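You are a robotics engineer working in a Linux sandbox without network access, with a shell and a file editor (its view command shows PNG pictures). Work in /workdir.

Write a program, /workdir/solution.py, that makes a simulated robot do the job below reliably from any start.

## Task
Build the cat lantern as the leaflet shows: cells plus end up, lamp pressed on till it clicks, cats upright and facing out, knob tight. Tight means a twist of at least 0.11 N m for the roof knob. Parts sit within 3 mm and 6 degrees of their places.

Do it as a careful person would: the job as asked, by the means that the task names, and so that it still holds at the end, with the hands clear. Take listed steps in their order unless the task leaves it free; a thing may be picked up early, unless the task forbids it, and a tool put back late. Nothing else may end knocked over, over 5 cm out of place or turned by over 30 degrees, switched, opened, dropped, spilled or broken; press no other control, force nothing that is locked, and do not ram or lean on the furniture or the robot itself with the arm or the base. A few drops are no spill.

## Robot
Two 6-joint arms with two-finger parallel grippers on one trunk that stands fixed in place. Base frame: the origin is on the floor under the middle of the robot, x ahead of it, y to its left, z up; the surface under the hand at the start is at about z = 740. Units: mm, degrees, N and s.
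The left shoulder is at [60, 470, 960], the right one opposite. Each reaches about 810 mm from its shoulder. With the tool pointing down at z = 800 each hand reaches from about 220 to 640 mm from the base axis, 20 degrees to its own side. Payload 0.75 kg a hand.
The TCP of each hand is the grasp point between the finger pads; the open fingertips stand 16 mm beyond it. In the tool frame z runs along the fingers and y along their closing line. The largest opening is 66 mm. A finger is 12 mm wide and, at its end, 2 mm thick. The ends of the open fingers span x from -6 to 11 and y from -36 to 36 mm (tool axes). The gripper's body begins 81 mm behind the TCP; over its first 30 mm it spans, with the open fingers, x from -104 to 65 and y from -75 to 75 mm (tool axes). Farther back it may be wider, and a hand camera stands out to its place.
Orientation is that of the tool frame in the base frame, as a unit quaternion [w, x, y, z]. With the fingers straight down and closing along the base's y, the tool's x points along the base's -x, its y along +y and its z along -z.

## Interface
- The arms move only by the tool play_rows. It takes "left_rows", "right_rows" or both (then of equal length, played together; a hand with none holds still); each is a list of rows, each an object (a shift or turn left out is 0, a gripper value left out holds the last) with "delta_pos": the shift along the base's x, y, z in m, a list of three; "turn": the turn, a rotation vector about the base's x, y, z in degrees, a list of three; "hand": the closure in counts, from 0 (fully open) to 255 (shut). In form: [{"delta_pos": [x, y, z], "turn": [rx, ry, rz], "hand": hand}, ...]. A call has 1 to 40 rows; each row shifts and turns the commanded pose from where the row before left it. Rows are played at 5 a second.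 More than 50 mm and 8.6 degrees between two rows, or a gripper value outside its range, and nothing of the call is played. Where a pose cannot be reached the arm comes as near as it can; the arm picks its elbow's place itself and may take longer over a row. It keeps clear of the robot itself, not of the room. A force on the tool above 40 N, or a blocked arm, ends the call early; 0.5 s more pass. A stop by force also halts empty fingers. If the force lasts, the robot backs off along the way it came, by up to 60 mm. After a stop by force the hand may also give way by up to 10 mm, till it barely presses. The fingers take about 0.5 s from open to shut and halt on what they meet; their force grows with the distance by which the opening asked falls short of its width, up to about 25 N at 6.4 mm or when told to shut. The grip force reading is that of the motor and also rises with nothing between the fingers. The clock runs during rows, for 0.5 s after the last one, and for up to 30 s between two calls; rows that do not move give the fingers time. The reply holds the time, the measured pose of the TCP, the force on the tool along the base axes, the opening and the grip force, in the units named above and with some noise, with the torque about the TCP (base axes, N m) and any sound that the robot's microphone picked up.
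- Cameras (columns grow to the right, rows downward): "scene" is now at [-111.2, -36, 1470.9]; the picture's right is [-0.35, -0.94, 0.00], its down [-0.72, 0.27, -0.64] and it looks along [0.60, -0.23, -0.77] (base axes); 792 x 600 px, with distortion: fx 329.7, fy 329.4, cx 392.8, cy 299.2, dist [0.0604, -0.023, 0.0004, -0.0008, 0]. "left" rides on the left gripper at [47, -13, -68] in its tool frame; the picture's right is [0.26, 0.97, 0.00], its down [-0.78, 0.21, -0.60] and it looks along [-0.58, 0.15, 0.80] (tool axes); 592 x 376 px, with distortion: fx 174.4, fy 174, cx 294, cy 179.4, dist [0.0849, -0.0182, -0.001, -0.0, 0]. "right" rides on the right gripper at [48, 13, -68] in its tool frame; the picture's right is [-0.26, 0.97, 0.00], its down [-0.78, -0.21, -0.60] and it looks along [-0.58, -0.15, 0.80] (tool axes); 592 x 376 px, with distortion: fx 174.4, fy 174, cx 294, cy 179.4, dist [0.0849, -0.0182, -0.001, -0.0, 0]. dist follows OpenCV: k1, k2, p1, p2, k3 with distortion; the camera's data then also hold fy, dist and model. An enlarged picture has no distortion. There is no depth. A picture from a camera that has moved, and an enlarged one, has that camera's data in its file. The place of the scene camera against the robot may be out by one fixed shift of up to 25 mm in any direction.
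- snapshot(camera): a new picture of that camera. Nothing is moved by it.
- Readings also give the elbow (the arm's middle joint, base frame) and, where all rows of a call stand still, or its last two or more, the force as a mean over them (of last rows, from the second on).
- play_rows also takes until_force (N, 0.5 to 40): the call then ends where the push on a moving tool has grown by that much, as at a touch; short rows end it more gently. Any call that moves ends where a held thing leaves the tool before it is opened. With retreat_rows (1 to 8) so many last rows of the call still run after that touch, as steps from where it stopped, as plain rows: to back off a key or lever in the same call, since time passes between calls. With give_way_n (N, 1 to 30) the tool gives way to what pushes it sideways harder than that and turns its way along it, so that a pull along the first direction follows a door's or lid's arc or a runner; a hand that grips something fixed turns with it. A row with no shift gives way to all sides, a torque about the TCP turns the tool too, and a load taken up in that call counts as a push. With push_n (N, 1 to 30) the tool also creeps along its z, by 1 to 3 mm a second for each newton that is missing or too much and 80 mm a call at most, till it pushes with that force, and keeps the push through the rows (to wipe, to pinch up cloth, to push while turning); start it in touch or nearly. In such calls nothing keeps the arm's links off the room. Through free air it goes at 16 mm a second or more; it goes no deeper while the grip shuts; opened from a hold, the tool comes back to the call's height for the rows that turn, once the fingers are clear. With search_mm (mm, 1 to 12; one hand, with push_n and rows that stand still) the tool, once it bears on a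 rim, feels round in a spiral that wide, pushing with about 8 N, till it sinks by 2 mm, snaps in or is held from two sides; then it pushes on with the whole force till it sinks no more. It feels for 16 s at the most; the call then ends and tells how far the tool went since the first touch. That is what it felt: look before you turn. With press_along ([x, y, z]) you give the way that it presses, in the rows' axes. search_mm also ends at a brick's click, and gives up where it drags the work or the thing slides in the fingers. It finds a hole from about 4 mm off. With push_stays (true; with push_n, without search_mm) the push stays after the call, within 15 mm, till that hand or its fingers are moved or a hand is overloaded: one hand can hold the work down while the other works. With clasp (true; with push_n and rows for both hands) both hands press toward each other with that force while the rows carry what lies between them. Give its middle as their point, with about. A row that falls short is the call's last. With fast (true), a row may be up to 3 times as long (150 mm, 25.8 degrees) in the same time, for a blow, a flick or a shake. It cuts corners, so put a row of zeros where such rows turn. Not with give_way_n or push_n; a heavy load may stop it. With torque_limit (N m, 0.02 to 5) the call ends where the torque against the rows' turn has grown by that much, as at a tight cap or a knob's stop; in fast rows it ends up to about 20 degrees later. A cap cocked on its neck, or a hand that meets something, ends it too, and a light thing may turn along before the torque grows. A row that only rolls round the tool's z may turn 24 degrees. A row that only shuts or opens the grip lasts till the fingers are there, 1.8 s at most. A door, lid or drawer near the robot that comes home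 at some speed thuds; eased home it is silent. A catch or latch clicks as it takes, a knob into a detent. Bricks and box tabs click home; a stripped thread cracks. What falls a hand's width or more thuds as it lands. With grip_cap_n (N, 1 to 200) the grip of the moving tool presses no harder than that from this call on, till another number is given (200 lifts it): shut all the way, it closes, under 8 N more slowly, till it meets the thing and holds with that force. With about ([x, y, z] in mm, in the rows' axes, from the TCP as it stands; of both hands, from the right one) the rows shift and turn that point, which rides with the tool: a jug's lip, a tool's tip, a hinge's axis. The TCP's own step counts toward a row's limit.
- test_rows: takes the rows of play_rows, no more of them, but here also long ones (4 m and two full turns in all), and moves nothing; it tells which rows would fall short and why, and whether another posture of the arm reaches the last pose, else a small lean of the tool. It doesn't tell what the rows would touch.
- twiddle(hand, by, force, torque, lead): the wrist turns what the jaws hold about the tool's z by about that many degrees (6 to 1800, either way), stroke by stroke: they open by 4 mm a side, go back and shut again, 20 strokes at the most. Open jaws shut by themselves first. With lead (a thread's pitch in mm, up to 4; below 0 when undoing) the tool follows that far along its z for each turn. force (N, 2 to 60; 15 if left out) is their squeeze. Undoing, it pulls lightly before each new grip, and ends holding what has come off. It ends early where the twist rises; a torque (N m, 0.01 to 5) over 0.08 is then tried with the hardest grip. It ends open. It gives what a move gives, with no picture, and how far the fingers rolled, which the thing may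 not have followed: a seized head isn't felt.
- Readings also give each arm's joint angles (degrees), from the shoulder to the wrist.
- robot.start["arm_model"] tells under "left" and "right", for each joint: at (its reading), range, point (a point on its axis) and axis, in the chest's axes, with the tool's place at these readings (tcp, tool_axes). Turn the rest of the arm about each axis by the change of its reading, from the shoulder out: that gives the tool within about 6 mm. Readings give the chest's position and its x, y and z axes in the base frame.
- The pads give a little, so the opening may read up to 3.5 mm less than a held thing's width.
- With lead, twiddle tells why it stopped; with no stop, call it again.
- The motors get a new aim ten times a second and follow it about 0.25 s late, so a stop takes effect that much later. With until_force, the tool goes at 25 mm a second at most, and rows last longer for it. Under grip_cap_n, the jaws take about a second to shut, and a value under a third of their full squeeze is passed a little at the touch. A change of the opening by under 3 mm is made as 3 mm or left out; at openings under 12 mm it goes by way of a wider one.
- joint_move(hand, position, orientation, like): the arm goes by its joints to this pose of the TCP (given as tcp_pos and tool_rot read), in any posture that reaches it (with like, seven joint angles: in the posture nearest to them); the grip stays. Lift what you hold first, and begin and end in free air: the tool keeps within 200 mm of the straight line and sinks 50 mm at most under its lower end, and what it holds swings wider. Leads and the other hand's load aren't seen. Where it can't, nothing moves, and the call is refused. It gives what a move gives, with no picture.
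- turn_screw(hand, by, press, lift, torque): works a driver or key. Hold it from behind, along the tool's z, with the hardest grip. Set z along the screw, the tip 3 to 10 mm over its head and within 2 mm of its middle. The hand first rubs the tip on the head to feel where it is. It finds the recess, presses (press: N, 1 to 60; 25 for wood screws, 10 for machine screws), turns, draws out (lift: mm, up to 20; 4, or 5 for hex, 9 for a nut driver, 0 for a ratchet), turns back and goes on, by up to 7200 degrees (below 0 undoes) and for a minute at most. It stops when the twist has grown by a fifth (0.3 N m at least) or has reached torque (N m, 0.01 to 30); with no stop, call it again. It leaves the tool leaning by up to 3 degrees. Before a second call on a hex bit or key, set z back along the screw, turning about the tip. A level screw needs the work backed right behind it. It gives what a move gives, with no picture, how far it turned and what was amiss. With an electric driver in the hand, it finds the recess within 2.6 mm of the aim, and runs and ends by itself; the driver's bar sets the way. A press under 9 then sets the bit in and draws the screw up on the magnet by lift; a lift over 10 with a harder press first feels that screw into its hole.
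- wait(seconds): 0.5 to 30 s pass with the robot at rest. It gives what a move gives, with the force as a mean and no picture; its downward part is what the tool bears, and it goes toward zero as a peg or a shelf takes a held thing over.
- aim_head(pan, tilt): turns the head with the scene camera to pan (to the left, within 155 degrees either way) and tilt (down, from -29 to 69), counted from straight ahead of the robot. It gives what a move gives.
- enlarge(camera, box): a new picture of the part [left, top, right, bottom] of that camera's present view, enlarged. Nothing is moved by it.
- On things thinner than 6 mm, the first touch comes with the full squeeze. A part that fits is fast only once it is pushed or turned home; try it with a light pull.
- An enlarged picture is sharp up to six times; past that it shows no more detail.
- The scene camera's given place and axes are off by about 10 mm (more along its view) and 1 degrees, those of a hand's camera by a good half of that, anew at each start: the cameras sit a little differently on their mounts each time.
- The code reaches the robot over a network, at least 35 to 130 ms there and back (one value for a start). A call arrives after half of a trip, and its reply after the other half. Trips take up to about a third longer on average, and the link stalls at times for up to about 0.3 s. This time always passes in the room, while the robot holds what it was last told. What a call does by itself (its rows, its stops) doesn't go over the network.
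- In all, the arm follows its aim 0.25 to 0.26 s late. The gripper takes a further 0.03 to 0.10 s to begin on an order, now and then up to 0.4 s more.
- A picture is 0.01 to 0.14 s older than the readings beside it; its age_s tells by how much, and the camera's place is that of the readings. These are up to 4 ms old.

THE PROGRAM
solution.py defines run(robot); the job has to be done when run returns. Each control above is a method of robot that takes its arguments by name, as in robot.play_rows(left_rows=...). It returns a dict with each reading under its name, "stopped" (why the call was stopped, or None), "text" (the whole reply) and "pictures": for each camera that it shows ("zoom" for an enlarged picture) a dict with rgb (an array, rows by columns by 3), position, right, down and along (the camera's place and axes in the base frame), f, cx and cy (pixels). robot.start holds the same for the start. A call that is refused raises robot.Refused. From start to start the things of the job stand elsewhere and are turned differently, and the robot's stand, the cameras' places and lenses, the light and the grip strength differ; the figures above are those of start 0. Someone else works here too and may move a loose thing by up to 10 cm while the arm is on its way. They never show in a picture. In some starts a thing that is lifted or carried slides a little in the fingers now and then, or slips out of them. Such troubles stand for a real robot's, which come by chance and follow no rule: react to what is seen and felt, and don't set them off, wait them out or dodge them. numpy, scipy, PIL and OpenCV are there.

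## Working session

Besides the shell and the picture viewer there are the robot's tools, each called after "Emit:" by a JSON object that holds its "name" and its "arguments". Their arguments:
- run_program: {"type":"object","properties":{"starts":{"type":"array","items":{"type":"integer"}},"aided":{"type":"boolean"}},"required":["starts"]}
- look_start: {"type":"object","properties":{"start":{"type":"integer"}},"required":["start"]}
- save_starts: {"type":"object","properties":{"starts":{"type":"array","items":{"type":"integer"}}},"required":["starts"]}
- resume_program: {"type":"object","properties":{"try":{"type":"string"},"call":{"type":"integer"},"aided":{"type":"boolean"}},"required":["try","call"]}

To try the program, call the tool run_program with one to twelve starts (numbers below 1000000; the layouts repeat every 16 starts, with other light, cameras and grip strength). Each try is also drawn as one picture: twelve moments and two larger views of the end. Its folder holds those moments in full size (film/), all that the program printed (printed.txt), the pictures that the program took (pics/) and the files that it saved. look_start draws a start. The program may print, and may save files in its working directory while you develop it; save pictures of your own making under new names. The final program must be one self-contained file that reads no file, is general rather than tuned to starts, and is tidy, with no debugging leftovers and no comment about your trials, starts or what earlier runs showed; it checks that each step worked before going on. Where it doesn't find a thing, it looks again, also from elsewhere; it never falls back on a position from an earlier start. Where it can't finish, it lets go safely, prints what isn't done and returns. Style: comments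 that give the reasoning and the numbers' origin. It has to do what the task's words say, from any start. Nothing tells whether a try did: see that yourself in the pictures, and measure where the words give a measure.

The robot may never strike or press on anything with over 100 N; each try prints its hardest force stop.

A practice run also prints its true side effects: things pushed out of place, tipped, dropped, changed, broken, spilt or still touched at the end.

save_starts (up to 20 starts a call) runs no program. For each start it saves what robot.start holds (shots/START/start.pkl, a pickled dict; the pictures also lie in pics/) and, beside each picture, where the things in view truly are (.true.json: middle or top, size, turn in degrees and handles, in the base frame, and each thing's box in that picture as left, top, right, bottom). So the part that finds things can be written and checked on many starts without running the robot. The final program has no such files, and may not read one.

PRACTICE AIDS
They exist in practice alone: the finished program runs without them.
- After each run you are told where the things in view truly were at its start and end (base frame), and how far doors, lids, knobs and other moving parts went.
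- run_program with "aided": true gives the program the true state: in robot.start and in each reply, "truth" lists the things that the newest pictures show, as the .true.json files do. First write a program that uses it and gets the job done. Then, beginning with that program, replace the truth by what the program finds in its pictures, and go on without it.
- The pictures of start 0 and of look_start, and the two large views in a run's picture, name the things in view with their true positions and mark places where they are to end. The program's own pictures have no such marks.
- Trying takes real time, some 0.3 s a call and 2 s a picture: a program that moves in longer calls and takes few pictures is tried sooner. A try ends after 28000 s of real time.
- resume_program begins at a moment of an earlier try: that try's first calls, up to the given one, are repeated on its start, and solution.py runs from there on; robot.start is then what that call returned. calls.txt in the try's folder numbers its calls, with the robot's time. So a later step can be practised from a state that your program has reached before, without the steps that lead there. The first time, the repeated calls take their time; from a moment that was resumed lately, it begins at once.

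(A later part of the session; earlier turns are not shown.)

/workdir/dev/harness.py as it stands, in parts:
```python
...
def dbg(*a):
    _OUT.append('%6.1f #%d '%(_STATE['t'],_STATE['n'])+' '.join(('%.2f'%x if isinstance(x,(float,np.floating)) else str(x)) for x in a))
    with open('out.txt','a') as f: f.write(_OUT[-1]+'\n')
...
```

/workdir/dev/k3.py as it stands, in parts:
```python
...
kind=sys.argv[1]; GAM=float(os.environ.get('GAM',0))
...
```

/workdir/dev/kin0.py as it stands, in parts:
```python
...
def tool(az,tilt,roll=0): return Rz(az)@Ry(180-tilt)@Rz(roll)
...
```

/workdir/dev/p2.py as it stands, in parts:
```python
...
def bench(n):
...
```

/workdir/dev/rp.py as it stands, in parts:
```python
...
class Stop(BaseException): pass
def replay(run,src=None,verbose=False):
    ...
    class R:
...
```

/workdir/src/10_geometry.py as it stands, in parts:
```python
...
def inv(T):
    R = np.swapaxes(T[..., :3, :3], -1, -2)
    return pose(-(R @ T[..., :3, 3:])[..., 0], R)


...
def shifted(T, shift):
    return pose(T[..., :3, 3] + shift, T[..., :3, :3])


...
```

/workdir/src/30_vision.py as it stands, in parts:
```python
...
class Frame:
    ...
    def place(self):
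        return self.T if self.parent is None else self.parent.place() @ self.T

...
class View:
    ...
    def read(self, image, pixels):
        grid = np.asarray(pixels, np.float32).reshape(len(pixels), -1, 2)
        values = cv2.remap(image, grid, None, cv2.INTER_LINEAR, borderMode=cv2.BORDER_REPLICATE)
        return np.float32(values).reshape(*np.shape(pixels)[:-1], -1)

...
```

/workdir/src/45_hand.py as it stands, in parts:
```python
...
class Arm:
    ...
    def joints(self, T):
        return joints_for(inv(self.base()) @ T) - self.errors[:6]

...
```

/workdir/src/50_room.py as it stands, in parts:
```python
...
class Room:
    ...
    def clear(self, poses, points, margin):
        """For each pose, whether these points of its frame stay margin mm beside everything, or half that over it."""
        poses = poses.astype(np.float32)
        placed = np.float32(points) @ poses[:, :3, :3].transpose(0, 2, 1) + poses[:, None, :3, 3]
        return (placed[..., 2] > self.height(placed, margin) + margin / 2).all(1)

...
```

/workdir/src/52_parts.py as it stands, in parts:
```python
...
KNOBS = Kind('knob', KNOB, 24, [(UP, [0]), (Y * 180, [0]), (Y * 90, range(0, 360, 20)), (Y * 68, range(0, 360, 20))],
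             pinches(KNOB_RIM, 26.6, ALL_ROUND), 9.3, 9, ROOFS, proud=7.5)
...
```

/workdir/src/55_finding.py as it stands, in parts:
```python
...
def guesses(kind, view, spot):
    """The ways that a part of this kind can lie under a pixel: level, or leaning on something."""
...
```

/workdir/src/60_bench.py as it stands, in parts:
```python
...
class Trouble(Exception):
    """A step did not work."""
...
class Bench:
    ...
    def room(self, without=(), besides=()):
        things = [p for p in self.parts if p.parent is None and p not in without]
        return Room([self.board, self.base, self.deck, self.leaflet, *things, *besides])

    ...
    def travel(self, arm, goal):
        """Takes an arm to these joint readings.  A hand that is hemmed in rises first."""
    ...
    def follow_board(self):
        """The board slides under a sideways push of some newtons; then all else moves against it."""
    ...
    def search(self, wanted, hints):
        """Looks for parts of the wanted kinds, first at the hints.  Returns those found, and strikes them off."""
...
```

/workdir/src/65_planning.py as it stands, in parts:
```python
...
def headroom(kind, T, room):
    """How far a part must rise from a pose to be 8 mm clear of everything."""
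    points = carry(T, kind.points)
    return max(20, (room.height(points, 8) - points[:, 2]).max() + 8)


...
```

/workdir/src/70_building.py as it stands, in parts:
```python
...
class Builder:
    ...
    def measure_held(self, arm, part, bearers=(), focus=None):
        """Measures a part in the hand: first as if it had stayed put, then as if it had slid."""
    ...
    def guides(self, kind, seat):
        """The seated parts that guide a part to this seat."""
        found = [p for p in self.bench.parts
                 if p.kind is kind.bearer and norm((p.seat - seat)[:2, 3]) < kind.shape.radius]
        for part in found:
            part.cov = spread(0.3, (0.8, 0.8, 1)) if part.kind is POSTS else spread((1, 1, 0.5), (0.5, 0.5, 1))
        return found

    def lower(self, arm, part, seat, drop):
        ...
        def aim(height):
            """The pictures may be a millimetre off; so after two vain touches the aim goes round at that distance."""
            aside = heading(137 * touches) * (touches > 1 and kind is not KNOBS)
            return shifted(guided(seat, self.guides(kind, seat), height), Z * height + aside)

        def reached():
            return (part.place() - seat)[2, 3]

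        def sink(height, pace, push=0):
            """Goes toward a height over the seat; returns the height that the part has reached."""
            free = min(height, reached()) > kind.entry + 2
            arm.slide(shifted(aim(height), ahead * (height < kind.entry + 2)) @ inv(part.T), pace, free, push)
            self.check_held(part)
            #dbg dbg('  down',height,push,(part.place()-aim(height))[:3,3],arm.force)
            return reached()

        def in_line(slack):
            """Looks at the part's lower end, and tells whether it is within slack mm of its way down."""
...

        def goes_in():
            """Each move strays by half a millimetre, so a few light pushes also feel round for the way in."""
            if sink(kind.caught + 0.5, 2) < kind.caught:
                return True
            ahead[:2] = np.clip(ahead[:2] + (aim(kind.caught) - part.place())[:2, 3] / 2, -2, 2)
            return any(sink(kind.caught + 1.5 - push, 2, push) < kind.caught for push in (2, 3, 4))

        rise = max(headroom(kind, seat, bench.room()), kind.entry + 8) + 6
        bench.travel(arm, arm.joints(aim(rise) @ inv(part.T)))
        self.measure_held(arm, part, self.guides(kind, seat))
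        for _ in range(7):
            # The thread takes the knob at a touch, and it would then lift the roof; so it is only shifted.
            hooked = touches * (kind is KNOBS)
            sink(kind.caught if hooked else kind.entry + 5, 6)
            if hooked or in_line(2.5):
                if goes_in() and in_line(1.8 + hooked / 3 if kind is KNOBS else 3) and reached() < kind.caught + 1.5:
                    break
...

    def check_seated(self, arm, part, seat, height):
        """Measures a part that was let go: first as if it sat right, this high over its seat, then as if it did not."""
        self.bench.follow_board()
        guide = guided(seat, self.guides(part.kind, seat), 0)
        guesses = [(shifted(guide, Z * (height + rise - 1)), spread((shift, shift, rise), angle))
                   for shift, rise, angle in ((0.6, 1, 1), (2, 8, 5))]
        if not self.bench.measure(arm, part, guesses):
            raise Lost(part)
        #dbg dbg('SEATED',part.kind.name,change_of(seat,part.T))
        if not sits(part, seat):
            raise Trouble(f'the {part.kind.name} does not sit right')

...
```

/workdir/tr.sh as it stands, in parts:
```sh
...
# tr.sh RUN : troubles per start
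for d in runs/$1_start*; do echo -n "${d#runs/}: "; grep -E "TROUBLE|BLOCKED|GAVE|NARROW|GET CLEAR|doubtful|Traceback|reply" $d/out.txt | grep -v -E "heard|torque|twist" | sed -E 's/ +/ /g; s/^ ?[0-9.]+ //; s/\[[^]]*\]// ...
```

View /workdir/pics/a.png

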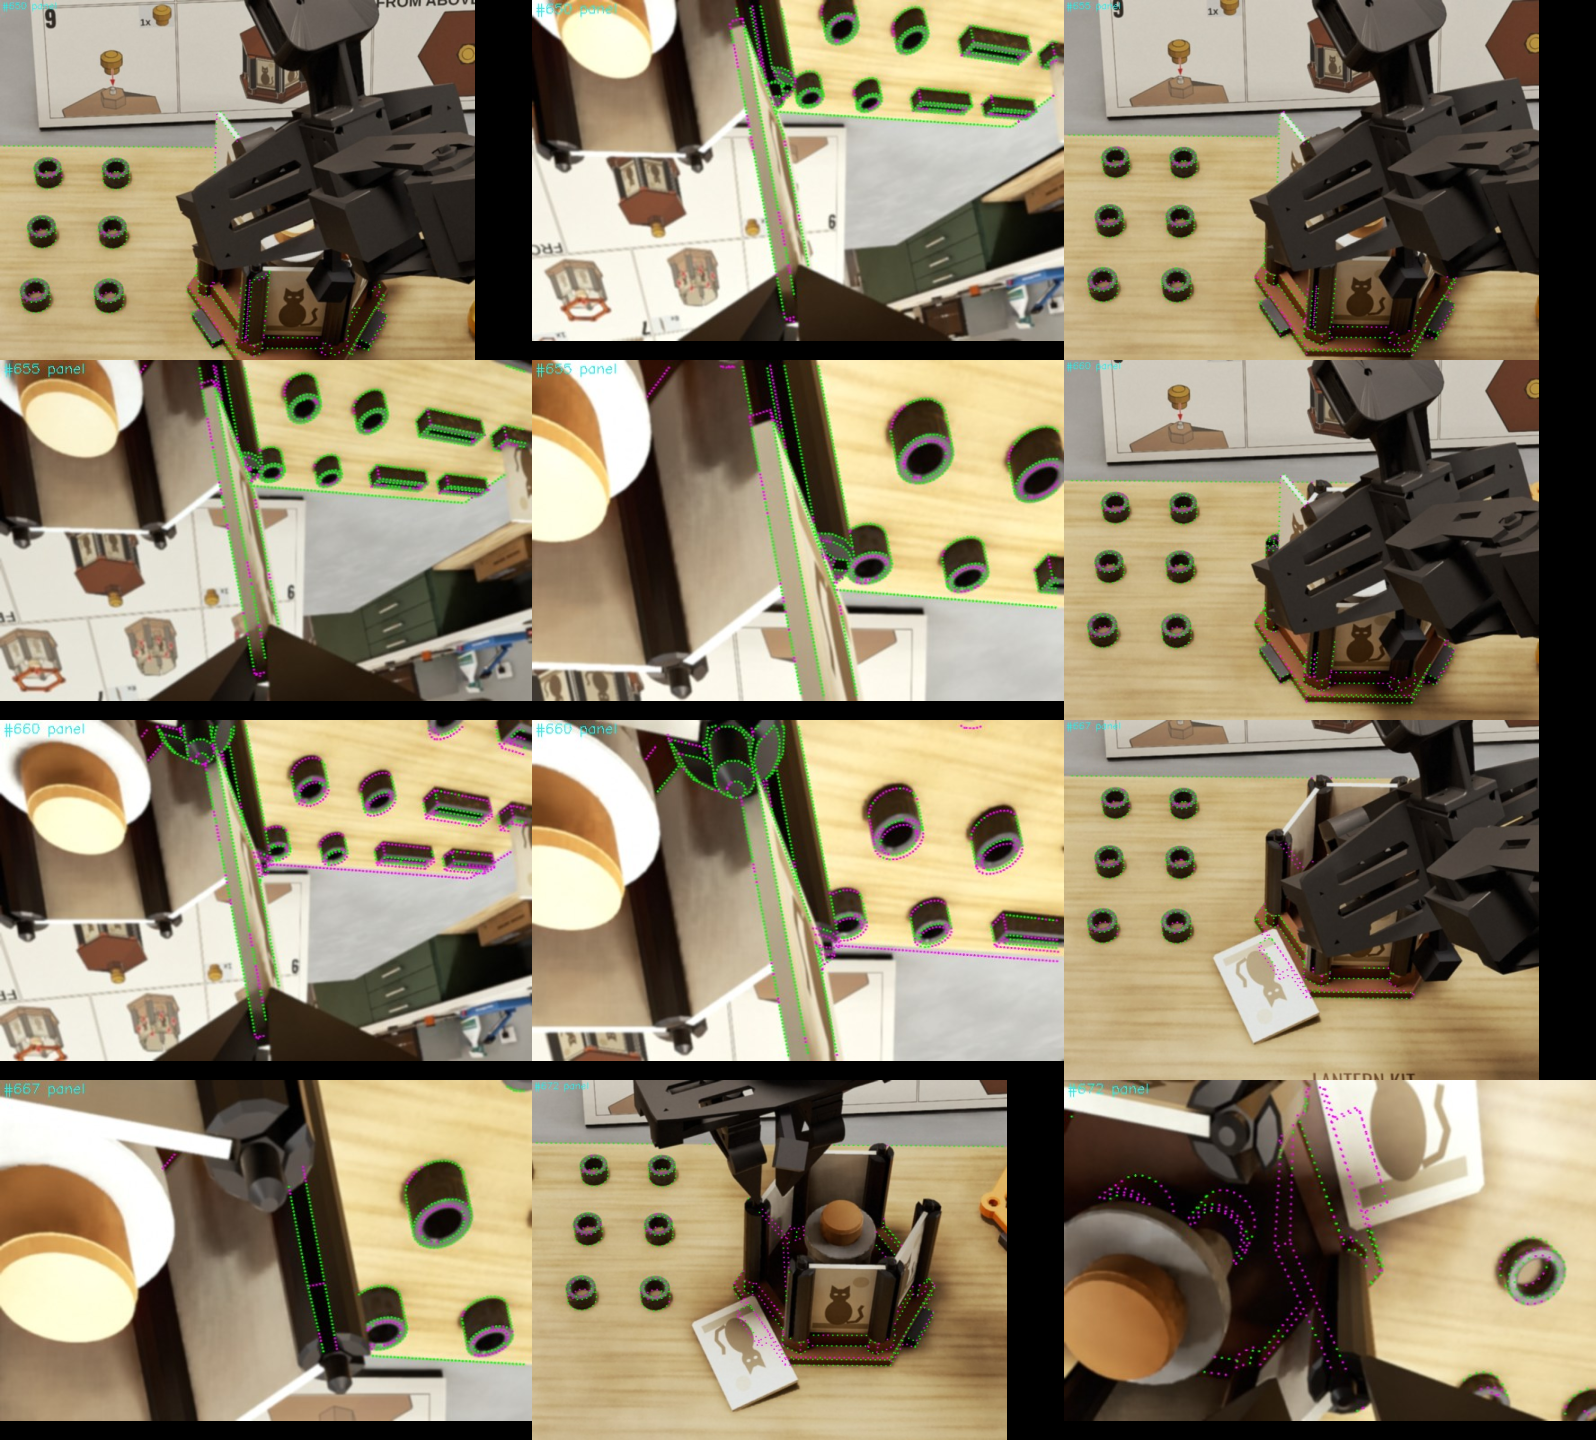

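```bash
cd /workdir && ls runs/025_start96/pics | wc -l; cat dev/rp.py; cat dev/t84.py | head -30; sed -n 1,400p src/30_vision.py
```

```text
792
# rp.py : replay helper.  G=replay('023_start89') gives the run's own program with a robot that plays its log back
import sys,glob,pickle,re,os,cv2,time
import numpy as np
np.set_printoptions(precision=2,suppress=True,linewidth=200)
class Stop(BaseException): pass
def replay(run,src=None,verbose=False):
    d=(glob.glob('/workdir/keep/'+run)+glob.glob('/workdir/runs/'+run))[0]
    G={'ALL':[],'dbg':(lambda *a:print(*a)) if verbose else (lambda *a:None),'keep':lambda *a:None,'mark':lambda b:None,'SKIP':[]}
    exec(compile(src or open(d+'/solution.py').read().split('# ---- dev harness')[0],'sol','exec'),G)
    L=pickle.load(open(d+'/log.pkl','rb')); files=sorted(glob.glob(d+'/pics/*_zoom.png'),key=lambda f:int(f.split('/')[-1].split('_')[0]))
    class R:
        start=L[0][2]; n=0; k=0; Refused=KeyError; until=1e9
        def __getattr__(s,name):
            def g(**k):
                if s.n+1>=len(L) or s.n>=s.until: raise Stop()
                s.n+=1; nm,kk,r=L[s.n]
                if nm!=name or (name=='enlarge' and k!=kk): print('differs at',s.n,nm,name,str(k)[:80],str(kk)[:80])
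                assert nm==name
                if name=='enlarge': r=dict(r,pictures={'zoom':dict(r['pictures']['zoom'],rgb=cv2.imread(files[s.k])[...,::-1].copy())}); s.k+=1
                return r
            return g
    G['R']=R(); G['L']=L
    return G
from rp import *
G=replay('023_start84'); globals().update({k:v for k,v in G.items() if k[0]!='_'})
_t=Bench.travel
def travel(s,arm,goal):
    if R.n>=114:
        exec(open('state.py').read(),G); pickle.dump((G['dump_state'](s),goal),open('/tmp/s84.pkl','wb'))
        room=s.room(); T=arm.tool.T; tips,roots,palm=hand_points(arm.side,arm.width)
        load=[carry(p.T,p.points) for p in s.parts if p.parent is arm.tool]
        print('tool',T[:3,3],'q',arm.q,'goal',goal,arm.tool_at(goal)[:3,3],'leaflet',s.leaflet.T[:3,3],s.leaflet.shape is LEAFLET)
        for nm,F,pts in (('tips',T,tips),('roots',T,roots),('load',T,load[0]),('palm',T,palm),('fore',arm.forearm.T,FOREARM_POINTS)):
            P=carry(F,pts); print(nm,[(m,round(float((P[:,2]-room.height(P,m)-m/2).min()),1)) for m in (0,2,3,4,6,8,10,12,18)])
        raise Stop
    return _t(s,arm,goal)
Bench.travel=travel
try: G['run'](R)
except Stop: pass
# ---------------------------------------------------------------- seeing
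# Poses are measured by laying the edges of the shapes over those of a picture.

class Frame:
    """An uncertain pose in a parent frame (the board, if none), and the shape that stands there."""

    def __init__(self, T, cov=None, parent=None, shape=None):
        self.T, self.cov, self.parent, self.shape = T, cov, parent, shape

    def place(self):
        return self.T if self.parent is None else self.parent.place() @ self.T

    def rides_on(self, other):
        return self is other or self.parent is not None and self.parent.rides_on(other)

    def attach(self, parent):
        self.T = self.place() if parent is None else inv(parent.place()) @ self.place()
        self.parent = parent


class View:
    """An enlarged picture (these have no distortion) and the frame of its camera."""

    def __init__(self, picture, camera):
        self.camera, self.covers, self.light = camera, [], np.zeros(3)
        self.f, self.centre = picture['f'], np.array([picture['cx'], picture['cy']])
        smooth = cv2.GaussianBlur(np.asarray(picture['rgb'], np.float32), (0, 0), 0.9)
        self.smooth, self.size = cv2.convertScaleAbs(smooth), np.array(smooth.shape[1::-1])
        # Whole numbers spare memory; the slopes count in sixteenths of a grey level a pixel.
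        self.gx, self.gy = (np.int16(np.round(cv2.Sobel(smooth, cv2.CV_32F, k, 1 - k, scale=2))) for k in (1, 0))
        # Most pixels lie on no edge, so the median slope is the camera's grain.
        self.faint = max(32.0, 2.5 * float(np.median(np.hypot(self.gx[::3, ::3], self.gy[::3, ::3]))))
        self.found = self.distances = None

    def freeze(self, covers):
        """Makes the view fit to keep: notes where its camera and the robot's own parts now are."""
        self.camera = Frame(self.camera.place()) if self.camera.parent else self.camera
        self.covers = [Frame(thing.place(), shape=thing.shape) for thing in covers]
        return self

    def pixels(self, points):
        """Where points given in the camera's axes show."""
        return points[..., :2] / np.maximum(points[..., 2:], 1e-6) * self.f + self.centre

    def project(self, points):
        return self.pixels(carry(inv(self.camera.place()), points))

    def rays(self, pixels):
        flat = (np.asarray(pixels, float) - self.centre) / self.f
        return np.concatenate([flat, np.ones_like(flat[..., :1])], -1)

    def on_level(self, pixels, z):
        """The points at height z that these pixels show."""
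        T = self.camera.place()
        way = self.rays(pixels) @ T[:3, :3].T
        return T[:3, 3] + way * ((z - T[2, 3]) / way[..., 2:])

    def inside(self, pixels, border=4):
        return ((pixels > border) & (pixels < self.size - 1 - border)).all(-1)

    def read(self, image, pixels):
        grid = np.asarray(pixels, np.float32).reshape(len(pixels), -1, 2)
        values = cv2.remap(image, grid, None, cv2.INTER_LINEAR, borderMode=cv2.BORDER_REPLICATE)
        return np.float32(values).reshape(*np.shape(pixels)[:-1], -1)

    def edge_distances(self):
        """For each of 8 directions, every pixel's distance (in quarters) to the nearest edge that faces that way."""
        if self.distances is None:
            best = np.argmax(np.hypot(self.gx, self.gy), 2)[..., None]
            gx, gy = (np.take_along_axis(g, best, 2)[..., 0] for g in (self.gx, self.gy))
            self.found = cv2.Canny(gx, gy, self.faint, 1.8 * self.faint, L2gradient=True) > 0
            way = np.arctan2(gy, gx) * (8 / np.pi)
            blanks = (np.uint8(~self.found | (np.abs(wrapped(way - k, 8)) > 0.9)) for k in range(8))
            self.distances = np.array([np.uint8(np.minimum(4 * cv2.distanceTransform(blank, cv2.DIST_L2, 3) + 0.5, 255))
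                                       for blank in blanks])
        return self.distances

    def surfaces(self, things):
        """The triangles that face the camera within its view, in its axes, and whose they are."""
        back = inv(self.camera.place())
        low, high = self.rays([[0, 0], self.size])[:, :2]
        found, owners = [np.zeros((0, 3, 3))], [np.zeros((0, 2), int)]
        for k, thing in enumerate(things):
            t = carry(back @ thing.place(), thing.shape.triangles)
            out = (t[..., :2] < low * t[..., 2:]).all(1) | (t[..., :2] > high * t[..., 2:]).all(1)
            keep = np.flatnonzero(~out.any(1))
            keep = keep[(np.cross(t[keep, 0], t[keep, 1]) * t[keep, 2]).sum(1) < 0]
            found.append(t[keep])
            owners.append(np.c_[np.full(len(keep), k), keep])
        return np.concatenate(found), np.concatenate(owners)

    def covered(self, things):
        """A picture that is 1 where these things show."""
        mask = np.zeros(self.size[::-1], np.uint8)
        for corners in self.surfaces(things)[0]:
            kept = []
            for a, b in zip(corners, np.roll(corners, -1, axis=0)):
                kept += [a] if a[2] > 5 else []
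                kept += [a + (b - a) * (5 - a[2]) / (b[2] - a[2])] if (a[2] > 5) != (b[2] > 5) else []
            if kept:
                cv2.fillConvexPoly(mask, np.round(self.pixels(np.array(kept))).astype(np.int32), 1)
        return mask

    def cast(self, triangles, pixels):
        """The depth of the nearest of these triangles at each pixel, and its index (-1 for none)."""
        rays = self.rays(pixels).astype(np.float32)
        sides = np.cross(triangles, np.roll(triangles, -1, axis=1))
        volume = (sides[:, 0] * triangles[:, 2]).sum(1)
        walls = unit(sides).astype(np.float32)
        depth, index = np.full(len(rays), np.inf), np.full(len(rays), -1)
        for start in range(0, len(rays), 1000):
            i, j = np.nonzero(np.logical_and.reduce([rays[start:start + 1000] @ walls[:, k].T <= 0
                                                     for k in range(3)]))
            i += start
            far = volume[j] / np.minimum((rays[i] * sides[j].sum(1)).sum(1), -1e-9)
            order = np.argsort(-far)
            depth[i[order]], index[i[order]] = far[order], j[order]
        return depth, index


class Outline:
    """Points along those edges of some things that a view should show."""

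    def __init__(self, view, things, others, most=700, whole=False):
        self.view, self.things = view, things
        back = inv(view.camera.place())
        ends, owner = [], []
        for k, thing in enumerate(things):
            T, shape = back @ thing.place(), thing.shape
            e = carry(T, shape.edges)
            facing = ((shape.normals @ T[:3, :3].T) * unit(e[:, :1])).sum(2) < 0
            shows = (facing[:, 0] != facing[:, 1]) | (shape.sharp & facing.any(1))
            ends.append(e[shows & (e[..., 2].max(1) > 20)])
            owner.append(np.full(len(ends[-1]), k))
        ends, owner = np.concatenate(ends), np.concatenate(owner)
        # Cut edges short 20 mm before the camera, then space points evenly in the picture.
        for a, b in ((0, 1), (1, 0)):
            near = ends[:, a, 2] < 20
            part = (20 - ends[near, a, 2:]) / (ends[near, b, 2:] - ends[near, a, 2:])
            ends[near, a] += part * (ends[near, b] - ends[near, a])
        px = view.pixels(ends)
        length = norm(px[:, 1] - px[:, 0], axis=1)
        length[(px < 0).all(1).any(1) | (px > view.size).all(1).any(1)] = 0
        total = np.cumsum(length)
        along = np.arange(2, total[-1] if len(total) else 0, 4.0)
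        edge = np.searchsorted(total, along)
        part = (1 - (total[edge] - along) / length[edge])[:, None]
        pixels = px[edge, 0] * (1 - part) + px[edge, 1] * part
        keep = np.flatnonzero(view.inside(pixels, 6))
        keep = keep[::1 + len(keep) // (2 * most)]
        edge, part, pixels = edge[keep], part[keep], pixels[keep]
        depth = 1 / ((1 - part[:, 0]) / ends[edge, 0, 2] + part[:, 0] / ends[edge, 1, 2])
        solid = things if whole else things + [t for t in others if t not in things] + view.covers
        front = view.cast(view.surfaces(solid)[0], pixels)[0]
        keep = np.flatnonzero(front > depth - 0.3)
        edge = edge[keep]
        self.pixels, self.owner = pixels[keep], owner[edge]
        self.points = view.rays(self.pixels) * depth[keep, None]
        self.normal = unit(px[edge, 1] - px[edge, 0]) @ [[0, 1], [-1, 0]]
        # An edge is found to about 0.4 pixel, and the shapes are true to about 0.1 mm.
        self.noise = np.hypot(0.4, 0.1 * view.f / depth[keep])

    def motion(self, free):
        """How each point moves in the picture with a change of the free frames: points x 2 x 6n."""
        view, p = self.view, self.points
        lens = np.zeros((len(p), 2, 3))
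        lens[:, 0, 0] = lens[:, 1, 1] = view.f / p[:, 2]
        lens[:, :, 2] = -view.f * p[:, :2] / p[:, 2:] ** 2
        columns = []
        for frame in free:
            T = inv(view.camera.place()) @ frame.place()
            sign = np.array([int(t.rides_on(frame)) for t in self.things]) - view.camera.rides_on(frame)
            swing = np.cross(T[:3, :3].T, (p - T[:3, 3])[:, None]).transpose(0, 2, 1) * RAD
            columns.append(np.concatenate([lens @ T[:3, :3], lens @ swing], 2) * sign[self.owner, None, None])
        return np.concatenate(columns, 2)

    def candidates(self, reach):
        """The three clearest edges across each point: their offsets in pixels and their weights."""
        view, steps = self.view, np.arange(-reach - 1, reach + 2)
        spots = self.pixels[:, None] + steps[:, None] * self.normal[:, None]
        n, gx, gy = self.normal[:, None, None], view.read(view.gx, spots), view.read(view.gy, spots)
        slope = (gx * n[..., 0] + gy * n[..., 1]) / 1.5
        across = norm(slope, axis=2)[:, 1:-1]
        aslant = norm(gx * n[..., 1] - gy * n[..., 0], axis=2)[:, 1:-1] / 1.5
        # The lens blurs light, which goes about as the square of the grey level; so the edge is
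        # where that square is steepest.  The grey level itself is steepest nearer the dark side.
        steep = norm(slope * (view.read(view.smooth, spots) + 10), axis=2)
        a, b, c = steep[:, :-2], steep[:, 1:-1], steep[:, 2:]
        peak = (b > a) & (b >= c) & (across > view.faint) & (aslant < 0.6 * across)
        offset = steps[1:-1] + 0.5 * (a - c) / np.minimum(a - 2 * b + c, -1e-6) * peak
        weight = peak * across / (across + 3 * view.faint)
        best = np.argsort(-weight, 1)[:, :3]
        return np.take_along_axis(offset, best, 1), np.take_along_axis(weight, best, 1)

    def agreement(self):
        """Which points have an edge of the picture right under them."""
        if not len(self.pixels):
            return np.zeros(0, bool)
        offset, weight = self.candidates(4)
        return ((weight > 0) & (np.abs(offset) < 0.8 + 1.5 * self.noise[:, None])).any(1)


def block_diagonal(blocks):
    M = np.zeros((6 * len(blocks),) * 2)
    for k, b in enumerate(blocks):
        M[6 * k:6 * k + 6, 6 * k:6 * k + 6] = b
    return M


def search(outlines, free, cov):
    """The change, within the reach of cov, that brings the outlines nearest to edges of the pictures.

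    Many guesses are scored, and the best ones bred, while the tolerated distance shrinks.
    """
    random = np.random.default_rng(0)
    root = np.linalg.cholesky(cov)
    picks = [slice(None, None, 1 + len(o.pixels) // 220) for o in outlines]
    moves = [o.motion(free)[pick] @ root for o, pick in zip(outlines, picks)]
    flat = np.concatenate(moves).reshape(-1, len(cov))
    power, axes = np.linalg.eigh(flat.T @ flat / len(flat))
    swing = np.sqrt(np.maximum(power, 1e-9))
    tolerance = 1.5
    while np.prod(np.maximum(1, 2.5 * swing / tolerance)) > 3000:
        tolerance *= 1.15
    guesses = random.standard_normal((4000, len(cov))) * 1.25 * (swing > 0.3 * tolerance)
    guesses[0] = 0
    while True:
        score = -0.004 * (guesses ** 2).sum(1)
        for o, pick, move in zip(outlines, picks, moves):
            distances = o.view.edge_distances()
            way = np.round(np.arctan2(o.normal[pick, 1], o.normal[pick, 0]) * 8 / np.pi).astype(int) % 8
            u, v = (np.clip(np.float32(guesses) @ np.float32(move[:, k] @ axes).T + o.pixels[pick, k] + 0.5,
                            0, o.view.size[k] - 1).astype(np.int32) for k in (0, 1))
            near = distances[way, v, u] / np.float32(4 * tolerance)
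            score += (1 / (1 + near * near)).sum(1) / (len(flat) / 2)
        best = guesses[np.argsort(-score)[:50]]
        if tolerance <= 1.5:
            return root @ axes @ best[0]
        jitter = np.minimum(0.7 * tolerance / swing, 0.4)
        guesses = np.r_[best, np.repeat(best, 24, 0) + random.standard_normal((1200, len(cov))) * jitter]
        tolerance = max(1.5, 0.7 * tolerance)


def fit(views, things, free, others, wide=True):
    """Moves the free frames till the things lie on the pictures' edges, within their covariances.

    Returns the share of the outline that agrees, the number of its points and the new covariances.
    """
    first = [frame.T for frame in free]
    cov = block_diagonal([frame.cov for frame in free])
    prior = np.linalg.inv(cov)
    information = prior
    for reach in ((0,) if wide else ()) + (6, 3):
        outlines = [o for o in (Outline(view, things, others) for view in views) if len(o.pixels) > 5]
        if not outlines:
            return 0.0, 0, [frame.cov for frame in free]
        if reach == 0:
            step = search(outlines, free, cov)
        else:
            J = np.concatenate([(o.motion(free) * o.normal[..., None]).sum(1) for o in outlines])
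            offset, weight = (np.concatenate(c) for c in zip(*(o.candidates(reach) for o in outlines)))
            noise = np.concatenate([o.noise for o in outlines])[:, None]
            gone = np.concatenate([change_of(T, frame.T) for T, frame in zip(first, free)])
            step = np.zeros(len(cov))
            for slack in np.geomspace(reach / 2.5, reach / 8, 7):
                miss = offset - (J @ step)[:, None]
                like = weight * np.exp(-0.5 * miss ** 2 / (slack ** 2 + noise ** 2))
                # Neighbouring points err alike, so about eight of them count as one.
                share = like / (like.sum(1, keepdims=True) + 0.15) / noise ** 2 / 8
                information = prior + (J * share.sum(1)[:, None]).T @ J
                step = np.linalg.solve(information, J.T @ (share * offset).sum(1) - prior @ gone)
        for k, frame in enumerate(free):
            frame.T = nudged(frame.T, step[6 * k:6 * k + 6])
    agree = ((weight > 0) & (np.abs(offset - (J @ step)[:, None]) < 0.6 + 1.5 * noise)).any(1)
    after = np.linalg.inv(information)
    return agree.mean(), len(agree), [after[k:k + 6, k:k + 6] for k in range(0, len(after), 6)]
```

```bash
cd /workdir/dev && cat > cap.py <<'EOF'
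# cap.py RUN... : replays runs and pickles every held-panel measurement (views, guesses, result) to keep/pan/RUN.pkl
from rp import *
import copy
os.makedirs('/workdir/keep/pan',exist_ok=True)
for run in sys.argv[1:]:
    G=replay(run); B=G['Bench']; R=G['R']; OUT=[]
    _m,_look=B.measure,B.look; cur=[]
    def look(s,arm,points=None,most=6):
        v=_look(s,arm,points,most); cur.append(R.k-1); return v
    def measure(s,arm,part,guesses,bearers=(),focus=None):
        cur.clear(); r=_m(s,arm,part,guesses,bearers,focus)
        if part.kind.name=='panel' and part.parent is arm.tool:
            n=3 if focus is not None else 2
            OUT.append(dict(run=run,call=R.n,ks=cur[-n:],pics=[R.__class__.L[R.n-n+1+i][2]['pictures']['zoom'] for i in range(n)] if 0 else [G['L'][R.n-n+1+i][2]['pictures']['zoom'] for i in range(n)],
              side=arm.side,tool=arm.tool.T,cam=arm.camera.T,eye=s.eye.T,guess=guesses[0][0],T=part.T,width=arm.width,seen=r,
              parts=[(p.kind.name,p.place()) for p in s.parts if p is not part],bodies=[[b.place() for b in a.body] for a in s.arms],deck=s.deck.T))
        return r
    B.look,B.measure=look,measure
    try: G['run'](R)
    except (Stop,AssertionError): pass
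    pickle.dump(OUT,open('/workdir/keep/pan/%s.pkl'%run,'wb')); print(run,len(OUT),R.n,flush=True)
EOF
(OMP_NUM_THREADS=1 nohup python cap.py 025_start96 025_start99 025_start152 > /tmp/cap1.txt 2>&1 &); (OMP_NUM_THREADS=1 nohup python cap.py 025_start87 025_start90 025_start141 > /tmp/cap2.txt 2>&1 &) ; cd /workdir; python - <<'EOF'
import re,glob,numpy as np
# panel descents: how deep were blocks, and slides seen in hand
for f in sorted(glob.glob('runs/02[035]_*/out.txt')+glob.glob('runs/019_*/out.txt')):
    L=open(f).read().split('\n'); kind=None
    for l in L:
        m=re.search(r'CHOSE ([a-z]+)',l)
        if m: kind=m.group(1)
        m=re.search(r'#(\d+)\s+down (\S+) (\d) \[(.*?)\] \[(.*?)\]',l)
        if m:
            h=float(m.group(2)); d=np.array(m.group(4).split(),float)
            lim={'panel':66,'cell':12,'post':4,'diffuser':3}.get(kind,-5)
            if h<lim and d[2]>4: print(f.split('/')[1],kind,l.strip()[:110])
EOF
```

```text
019_start51 cell 290.2 #164   down 11.70 4 [1.7  0.99 7.04] [-7.5 -8.3  1.6]
019_start54 cell 368.3 #205   down 11.70 4 [3.57 2.59 6.09] [5.4 3.7 1.9]
019_start54 cell 380.5 #215   down 11.70 4 [1.42 0.99 6.64] [0.4 0.9 3.6]
019_start54 post 653.4 #458   down 0.00 0 [1.71 0.93 5.2 ] [1.4 2.7 2.5]
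019_start60 cell 170.0 #74   down 11.70 4 [ 1.89 -2.67  9.62] [ 2.3 -6.2  5.4]
019_start60 cell 183.3 #93   down -1 2 [ 0.8  -2.    5.18] [ 4.6 -7.1  0.4]
019_start60 cell 185.0 #94   down -1 5 [ 0.01 -1.48  4.03] [-9.  15.1  0.8]
019_start63 cell 173.1 #77   down -1 2 [ 0.9  -1.15  4.03] [ 0.9 -1.7 -0.3]
019_start63 cell 175.1 #78   down -1 5 [ 0.01 -0.37  4.18] [-7.2 12.8  0.2]
019_start63 panel 768.6 #547   down 17.25 0 [ 0.7  -1.1   5.15] [ 2.1 -5.3  0.3]
020_start65 panel 1006.5 #689   down -1 2 [0.89 0.7  4.5 ] [-13.4  -6.9  -0.6]
020_start66 panel 812.0 #550   down -1 2 [ 0.38 -0.47  4.02] [-10.3  13.4  -0.7]
020_start67 cell 213.6 #79   down 11.70 4 [ 0.22 -2.17  5.87] [ 0.1 -0.5  1. ]
020_start67 cell 262.4 #120   down 11.70 4 [-0.33 -1.19  5.26] [ 0.5 -1.1  2.2]
020_start75 cell 382.5 #200   down 11.70 4 [0.45 1.64 5.92] [1.  0.5 4.1]
023_start80 panel 893.5 #548   down -1 2 [ 0.74 -1.71  5.32] [ 3.8 -5.1  2.3]
023_start80 panel 895.3 #549   down -1 5 [ 0.78 -1.8   4.77] [ 1.7 -3.7  3.8]
023_start82 cell 216.8 #96   down 0.00 0 [0.71 1.41 4.71] [-0.3 -0.3  1.1]
023_start82 cell 218.5 #97   down -1 2 [1.28 2.3  4.56] [9.  6.9 4.7]
023_start82 cell 220.3 #98   down -1 5 [0.31 1.97 4.06] [-6.5 -4.3 -0.8]
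023_start86 panel 1029.6 #632   down 38.50 0 [-0.04  0.12  4.35] [ -9.4 -11.9  -1.6]
025_start92 panel 780.5 #510   down 16.00 0 [ 1.26 -2.02  4.49] [ 9.4 -7.4 -0.1]
025_start96 panel 1057.0 #661   down 51.33 0 [ 2.94  7.71 17.96] [-1.1 -2.8  9.1]
```

```bash
cd /workdir && python - <<'EOF'
p='src/70_building.py'; s=open(p).read()
old=s[s.index("        rise = max(headroom(kind, seat, bench.room()), kind.entry + 8) + 6\n"):s.index("    def check_seated(")]
new='''        def goes_home():
            """A part that sticks deep in its guides slides on when it is let go; near their top it would fall out."""
            bottom = kind.proud + drop
            for height in (*np.arange(kind.caught - 9, bottom + 6, -18), bottom):
                if sink(height, 4) > height + 6:
                    return reached() < kind.caught - 12
            for push in () if drop else (2, 5):
                if sink(bottom - 1, 2, push) < bottom + 1:
                    break
            return True

        rise = max(headroom(kind, seat, bench.room()), kind.entry + 8) + 6
        bench.travel(arm, arm.joints(aim(rise) @ inv(part.T)))
        self.measure_held(arm, part, self.guides(kind, seat))
        for _ in range(7):
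            # The thread takes the knob at a touch, and it would then lift the roof; so it is only shifted.
            hooked = touches * (kind is KNOBS)
            sink(kind.caught if hooked else kind.entry + 5, 6)
            if hooked or in_line(2.5):
                if (goes_in() and in_line(1.8 + hooked / 3 if kind is KNOBS else 3)
                        and reached() < kind.caught + 1.5 and goes_home()):
                    return
                #dbg dbg('BLOCKED',kind.name)
                touches += 1
                bench.follow_board()
        sink(rise, 6)
        raise Trouble(f'the {kind.name} does not go into its seat')

'''
s=s.replace(old,new); open(p,'w').write(s)
EOF
sleep 240; cat /tmp/cap1.txt /tmp/cap2.txt; sed -n 1,68p src/20_shapes.py | grep -n -i -A3 "PANEL"; cat src/25_gripper.py | cut -c1-160
```

```text
15:PANEL_RACKS = [(-7.8 + 55 * i, 245 + 80 * j) for i in range(3) for j in range(2)]
16-CELL_RINGS = [(-88, 245 + 45 * i) for i in range(3)]
17-FRAME_REST = (66, -170, 9)
18-
--
47:            (rectangle(4, 47.7), 0.5)], GREY).moved(at(*p)) for p in PANEL_RACKS))
48-POST = joined(
49-    loft([(triangle(3, 5), 0), (triangle(3.9, 5.9), 0.9), (triangle(3.9, 5.9), 11.2)], COAL),
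50-    loft([(rib(0), 11.2), (rib(0), 83), (rib(0.9), 84)], COAL).around(3),
--
53:PANEL = block(3.05, 46.4, 0, 70.4, IVORY)
54-FRAME = joined(
55-    block(10, 38.5, 0.8, 7.7, ORANGE).moved(at(CORNER * np.cos(30 * RAD))).around(6),
56-    lathe([(3.4, 1.3), (4.7, 0), (9.05, 0), (9.05, 8), (4.7, 8), (3.4, 6.7), (3.4, 1.3)], ORANGE, 16)
# ---------------------------------------------------------------- the robot and the room
# The hand is measured in the scene camera's pictures and given in the tool's frame.

def box(x0, x1, y0, y1, z0, z1):
    return loft([(slab(x0, x1, y0, y1), z0), (slab(x0, x1, y0, y1), z1)], GREY)


def finger(way):
    """A finger whose tip touches y = 0, from sections (z, x from, x to, y from, y to)."""
    sections = [(-78, -15, 21, 7, 32), (-56, -27, 25, 7.4, 33), (-42, -22.8, 20, 6, 27.7), (16, -1.6, 8.5, 0, 1.7)]
    return loft([(slab(x0, x1, *sorted((way * y0, way * y1))), z) for z, x0, x1, y0, y1 in sections], GREY)


FINGERS = [finger(1), finger(-1)]
# The rail, the wrist, the housing and its stalk on the back of the hand, and the hand's camera.
PALMS = {side: joined(box(-20, 22, -75, 75, -111, -75), box(-28, 28, -28, 28, -200, -111),
                      box(-106, -55, -23, 23, -142, -92), box(-55, -20, -18, 18, -135, -88),
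                      box(34, 66, y - 15, y + 15, -92, -60)) for side, y in (('left', -13), ('right', 13))}
LOWER_ARM = box(-42, 42, -34, 34, -300, 22)
PINCH = np.array([3.4, 0, 11])                   # the middle of the pads, 5 mm behind the tips
DECK = box(-150, 180, -620, 620, 700, 835)       # the plate that the arms stand on, in the robot's frame
# The leaflet leans back by 30.5 degrees behind the board.  The wedge holds it wherever it may stand there.
LEAFLET = loft([(slab(0.59 * z, 0.59 * z + 4, -211, 211), z) for z in np.linspace(0, 262, 19)], WHITE)
LEAFLET_REST = (180, 35, TABLE_Z + 1)
WEDGE = loft([(slab(z / 2 - 42, 200, -310, 310), z) for z in range(0, 300, 20)], WHITE)
```

```bash
cd /workdir && for d in runs/022_*; do echo "== $d"; grep -E "INJECT|found (post|panel)|GAVE|TROUBLE" $d/out.txt | sed -E 's/ +/ /g; s/^ ?[0-9.]+ //' | cut -c1-80 | awk '{k=$0; sub(/^#[0-9]+ /,"",k); if(k!=p) printf "%s | ", $0; p=k} END{print ""}' | cut -c1-1700; done; cat /tmp/cap1.txt /tmp/cap2.txt
```

```text
== runs/022_start101
#93 INJECT lift post [ 45.97 171.34 71.37] | #95 TROUBLE the post is not where it was | #176 INJECT carry post [-2.44 92.77 74.86] | #178 TROUBLE the right arm met something on its way | #192 found post 0.72 [-2.81 91.51 45.36] 0.35 | #337 INJECT lift panel [ -5.57 325.28 65.38] | #339 TROUBLE the panel is not where it was | #466 INJECT carry panel [102.24 243.16 79.75] | #468 TROUBLE the right arm met something on its way | #474 TROUBLE the panel is not where it was | #488 found panel 0.63 [168.58 294.33 -4.61] 95.17 | #488 TROUBLE no hand can bring a panel to its place | #488 GAVE UP no hand can bring a panel to its place | 
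== runs/022_start102
#109 INJECT lift post [ -9.35 171.93 70.33] | #116 TROUBLE the post cannot be made out in the hand | #132 TROUBLE the post has turned in the fingers | #241 INJECT carry post [ 47.93 124.59 107.96] | #243 TROUBLE the right arm met something on its way | #249 TROUBLE the post is not where it was | #262 found post 0.57 [40.66 79.36 20.23] 86.09 | #267 TROUBLE the post has moved | #445 INJECT lift panel [ -5.7 325.28 61.44] | #447 TROUBLE the panel is not where it was | #590 INJECT carry panel [-31.03 184.2 147.92] | #592 TROUBLE the left arm met something on its way | #607 found panel 0.70 [ 26.73 135.01 11.07] 106.63 | #607 TROUBLE no hand can bring a panel to its place | #607 GAVE UP no hand can bring a panel to its place | 
== runs/022_start103
#142 INJECT lift post [101.66 122.64 70.16] | #144 TROUBLE the post is not where it was | #252 INJECT carry post [56.66 45.25 78.49] | #254 TROUBLE the right arm met something on its way | #269 found post 0.63 [57.29 45.95 45.78] 0.53 | #358 INJECT lift panel [ -4.49 245.61 61.32] | #360 TROUBLE the panel is not where it was | #415 INJECT carry panel [ 4.03 24.28 167.38] | #417 TROUBLE the right arm met something on its way | #532 found panel 0.50 [ 29.76 363.22 22.72] 90.70 | #545 TROUBLE the panel is not where it was | #560 found panel 0.53 [ 30.57 363.23 22.56] 89.93 | #566 TROUBLE the panel has moved | #586 TROUBLE the fingers did not get hold of the panel | #591 TROUBLE the panel is not where it was | #678 found panel 0.52 [ 11.87 360.92 34.55] 168.75 | #691 TROUBLE the panel is not where it was | #875 GAVE UP a panel is nowhere to be seen | 
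== runs/022_start104
#71 INJECT lift post [103.07 120.58 72.35] | #73 TROUBLE the post is not where it was | #79 TROUBLE the post has moved | #160 INJECT carry post [ -6.66 173.3 143.71] | #162 TROUBLE the right arm met something on its way | #168 TROUBLE the post is not where it was | #182 found post 0.67 [ -4.61 103.12 13.21] 107.32 | #353 INJECT lift panel [ -6.94 325.35 60.39] | #355 TROUBLE the panel is not where it was | #556 INJECT carry panel [ 52.35 243.61 111.16] | #558 TROUBLE the left arm met something on its way | #564 TROUBLE the panel is not where it was | #578 found panel 0.73 [ 64.13 242.49 14.28] 91.17 | 
== runs/022_start105
#61 INJECT lift post [ -8.53 120.91 64.58] | #63 TROUBLE the post is not where it was | #69 TROUBLE the post has moved | #180 INJECT carry post [106.42 125.5 93.77] | #182 TROUBLE the right arm met something on its way | #188 TROUBLE the post is not where it was | #251 found post 0.62 [53.93 83.86 9.72] 88.35 | #405 INJECT lift panel [ 49.01 245.17 57.38] | #407 TROUBLE the panel is not where it was | #432 TROUBLE the panel cannot be made out in the hand | #468 TROUBLE the panel has turned in the fingers | #644 INJECT carry panel [103.59 245.19 92.24] | #646 TROUBLE the right arm met something on its way | 
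== runs/022_start106
#91 INJECT lift post [101.67 172.36 66.27] | #93 TROUBLE the post is not where it was | #174 INJECT carry post [102.94 120.76 127.44] | #176 TROUBLE the left arm met something on its way | #182 TROUBLE the post is not where it was | #196 found post 0.58 [ 47.96 147.89 8.86] 90.55 | #196 TROUBLE no hand can bring a post to its place | #196 GAVE UP no hand can bring a post to its place | 
== runs/022_start110
#63 INJECT lift post [ -8.06 174.23 68.19] | #65 TROUBLE the post is not where it was | #207 INJECT carry post [ 98.66 119.77 94.39] | #209 TROUBLE the right arm met something on its way | #215 TROUBLE the post is not where it was | #228 found post 0.53 [173.87 122.84 -4.66] 90.62 | #228 TROUBLE no hand can bring a post to its place | #228 GAVE UP no hand can bring a post to its place | 
== runs/022_start111
#127 INJECT lift post [ -7.3 123.01 71.48] | #129 TROUBLE the post is not where it was | #177 INJECT carry post [ 41.99 178.53 99.99] | #179 TROUBLE the left arm met something on its way | #185 TROUBLE the post is not where it was | #199 found post 0.58 [-11.4 141.93 8.61] 89.87 | #361 INJECT lift panel [ -5.62 245.12 57.08] | #363 TROUBLE the panel is not where it was | #414 INJECT carry panel [108.68 337.9 74.5 ] | #416 TROUBLE the left arm met something on its way | #438 TROUBLE the fingers did not get hold of the panel | #443 TROUBLE the panel cannot be made out in the hand | #466 TROUBLE the fingers did not get hold of the panel | #472 TROUBLE the panel cannot be made out in the hand | #490 TROUBLE the panel is not where it was | #495 TROUBLE the panel cannot be made out in the hand | #529 GAVE UP the panel cannot be made out in the hand | 
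```

```bash
cd /workdir && grep -H -E "left the tool" runs/01[3-9]_*/out.txt runs/02[0345]_*/out.txt | cut -c1-150; echo; grep -H -E "not where it was|turned in the|made out" runs/01[89]_*/out.txt runs/02[0345]_*/out.txt | sed -E 's/ +/ /g' | awk -F: '{a[$1]=a[$1]" |"$2} END{for(k in a)print k,substr(a[k],1,260)}' | sort; cat /tmp/cap1.txt /tmp/cap2.txt
```

```text
runs/020_start74/out.txt:1391.0 #948    reply play_rows stopped in row 40 (right hand): the held thing left the tool; the commanded pose is now the me
runs/020_start77/out.txt:1180.6 #875    reply play_rows stopped in row 5 (right hand): the held thing left the tool; the commanded pose is now the mea
runs/023_start88/out.txt:1289.9 #795    reply play_rows stopped in row 4 (right hand): the held thing left the tool; the commanded pose is now the mea

runs/018_start33/out.txt  | 500.9 #259 TROUBLE the diffuser is not where it was
runs/018_start39/out.txt  |1293.9 #817 TROUBLE the knob is not where it was
runs/019_start51/out.txt  | 893.4 #704 TROUBLE the post cannot be made out in the hand | 953.1 #757 TROUBLE the post cannot be made out in the hand | 963.9 #764 TROUBLE the post cannot be made out in the hand | 977.2 #771 TROUBLE the post cannot be made out in the hand |1035.8 #813 TR
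runs/019_start59/out.txt  | 317.6 #178 TROUBLE the cell is not where it was
runs/019_start62/out.txt  |1192.0 #877 TROUBLE the knob is not where it was
runs/020_start77/out.txt  |1180.6 #875 TROUBLE the knob is not where it was
runs/023_start85/out.txt  |1099.3 #754 TROUBLE the knob is not where it was
runs/023_start88/out.txt  |1328.8 #816 TROUBLE the top frame is not where it was
runs/023_start93/out.txt  | 638.3 #404 TROUBLE the post cannot be made out in the hand |1333.1 #886 TROUBLE the knob is not where it was
runs/024_start116/out.txt  | 509.8 #278 TROUBLE the diffuser is not where it was
runs/025_start96/out.txt  |1068.8 #672 TROUBLE the panel is not where it was
The lantern is built.
025_start87 23 973
```

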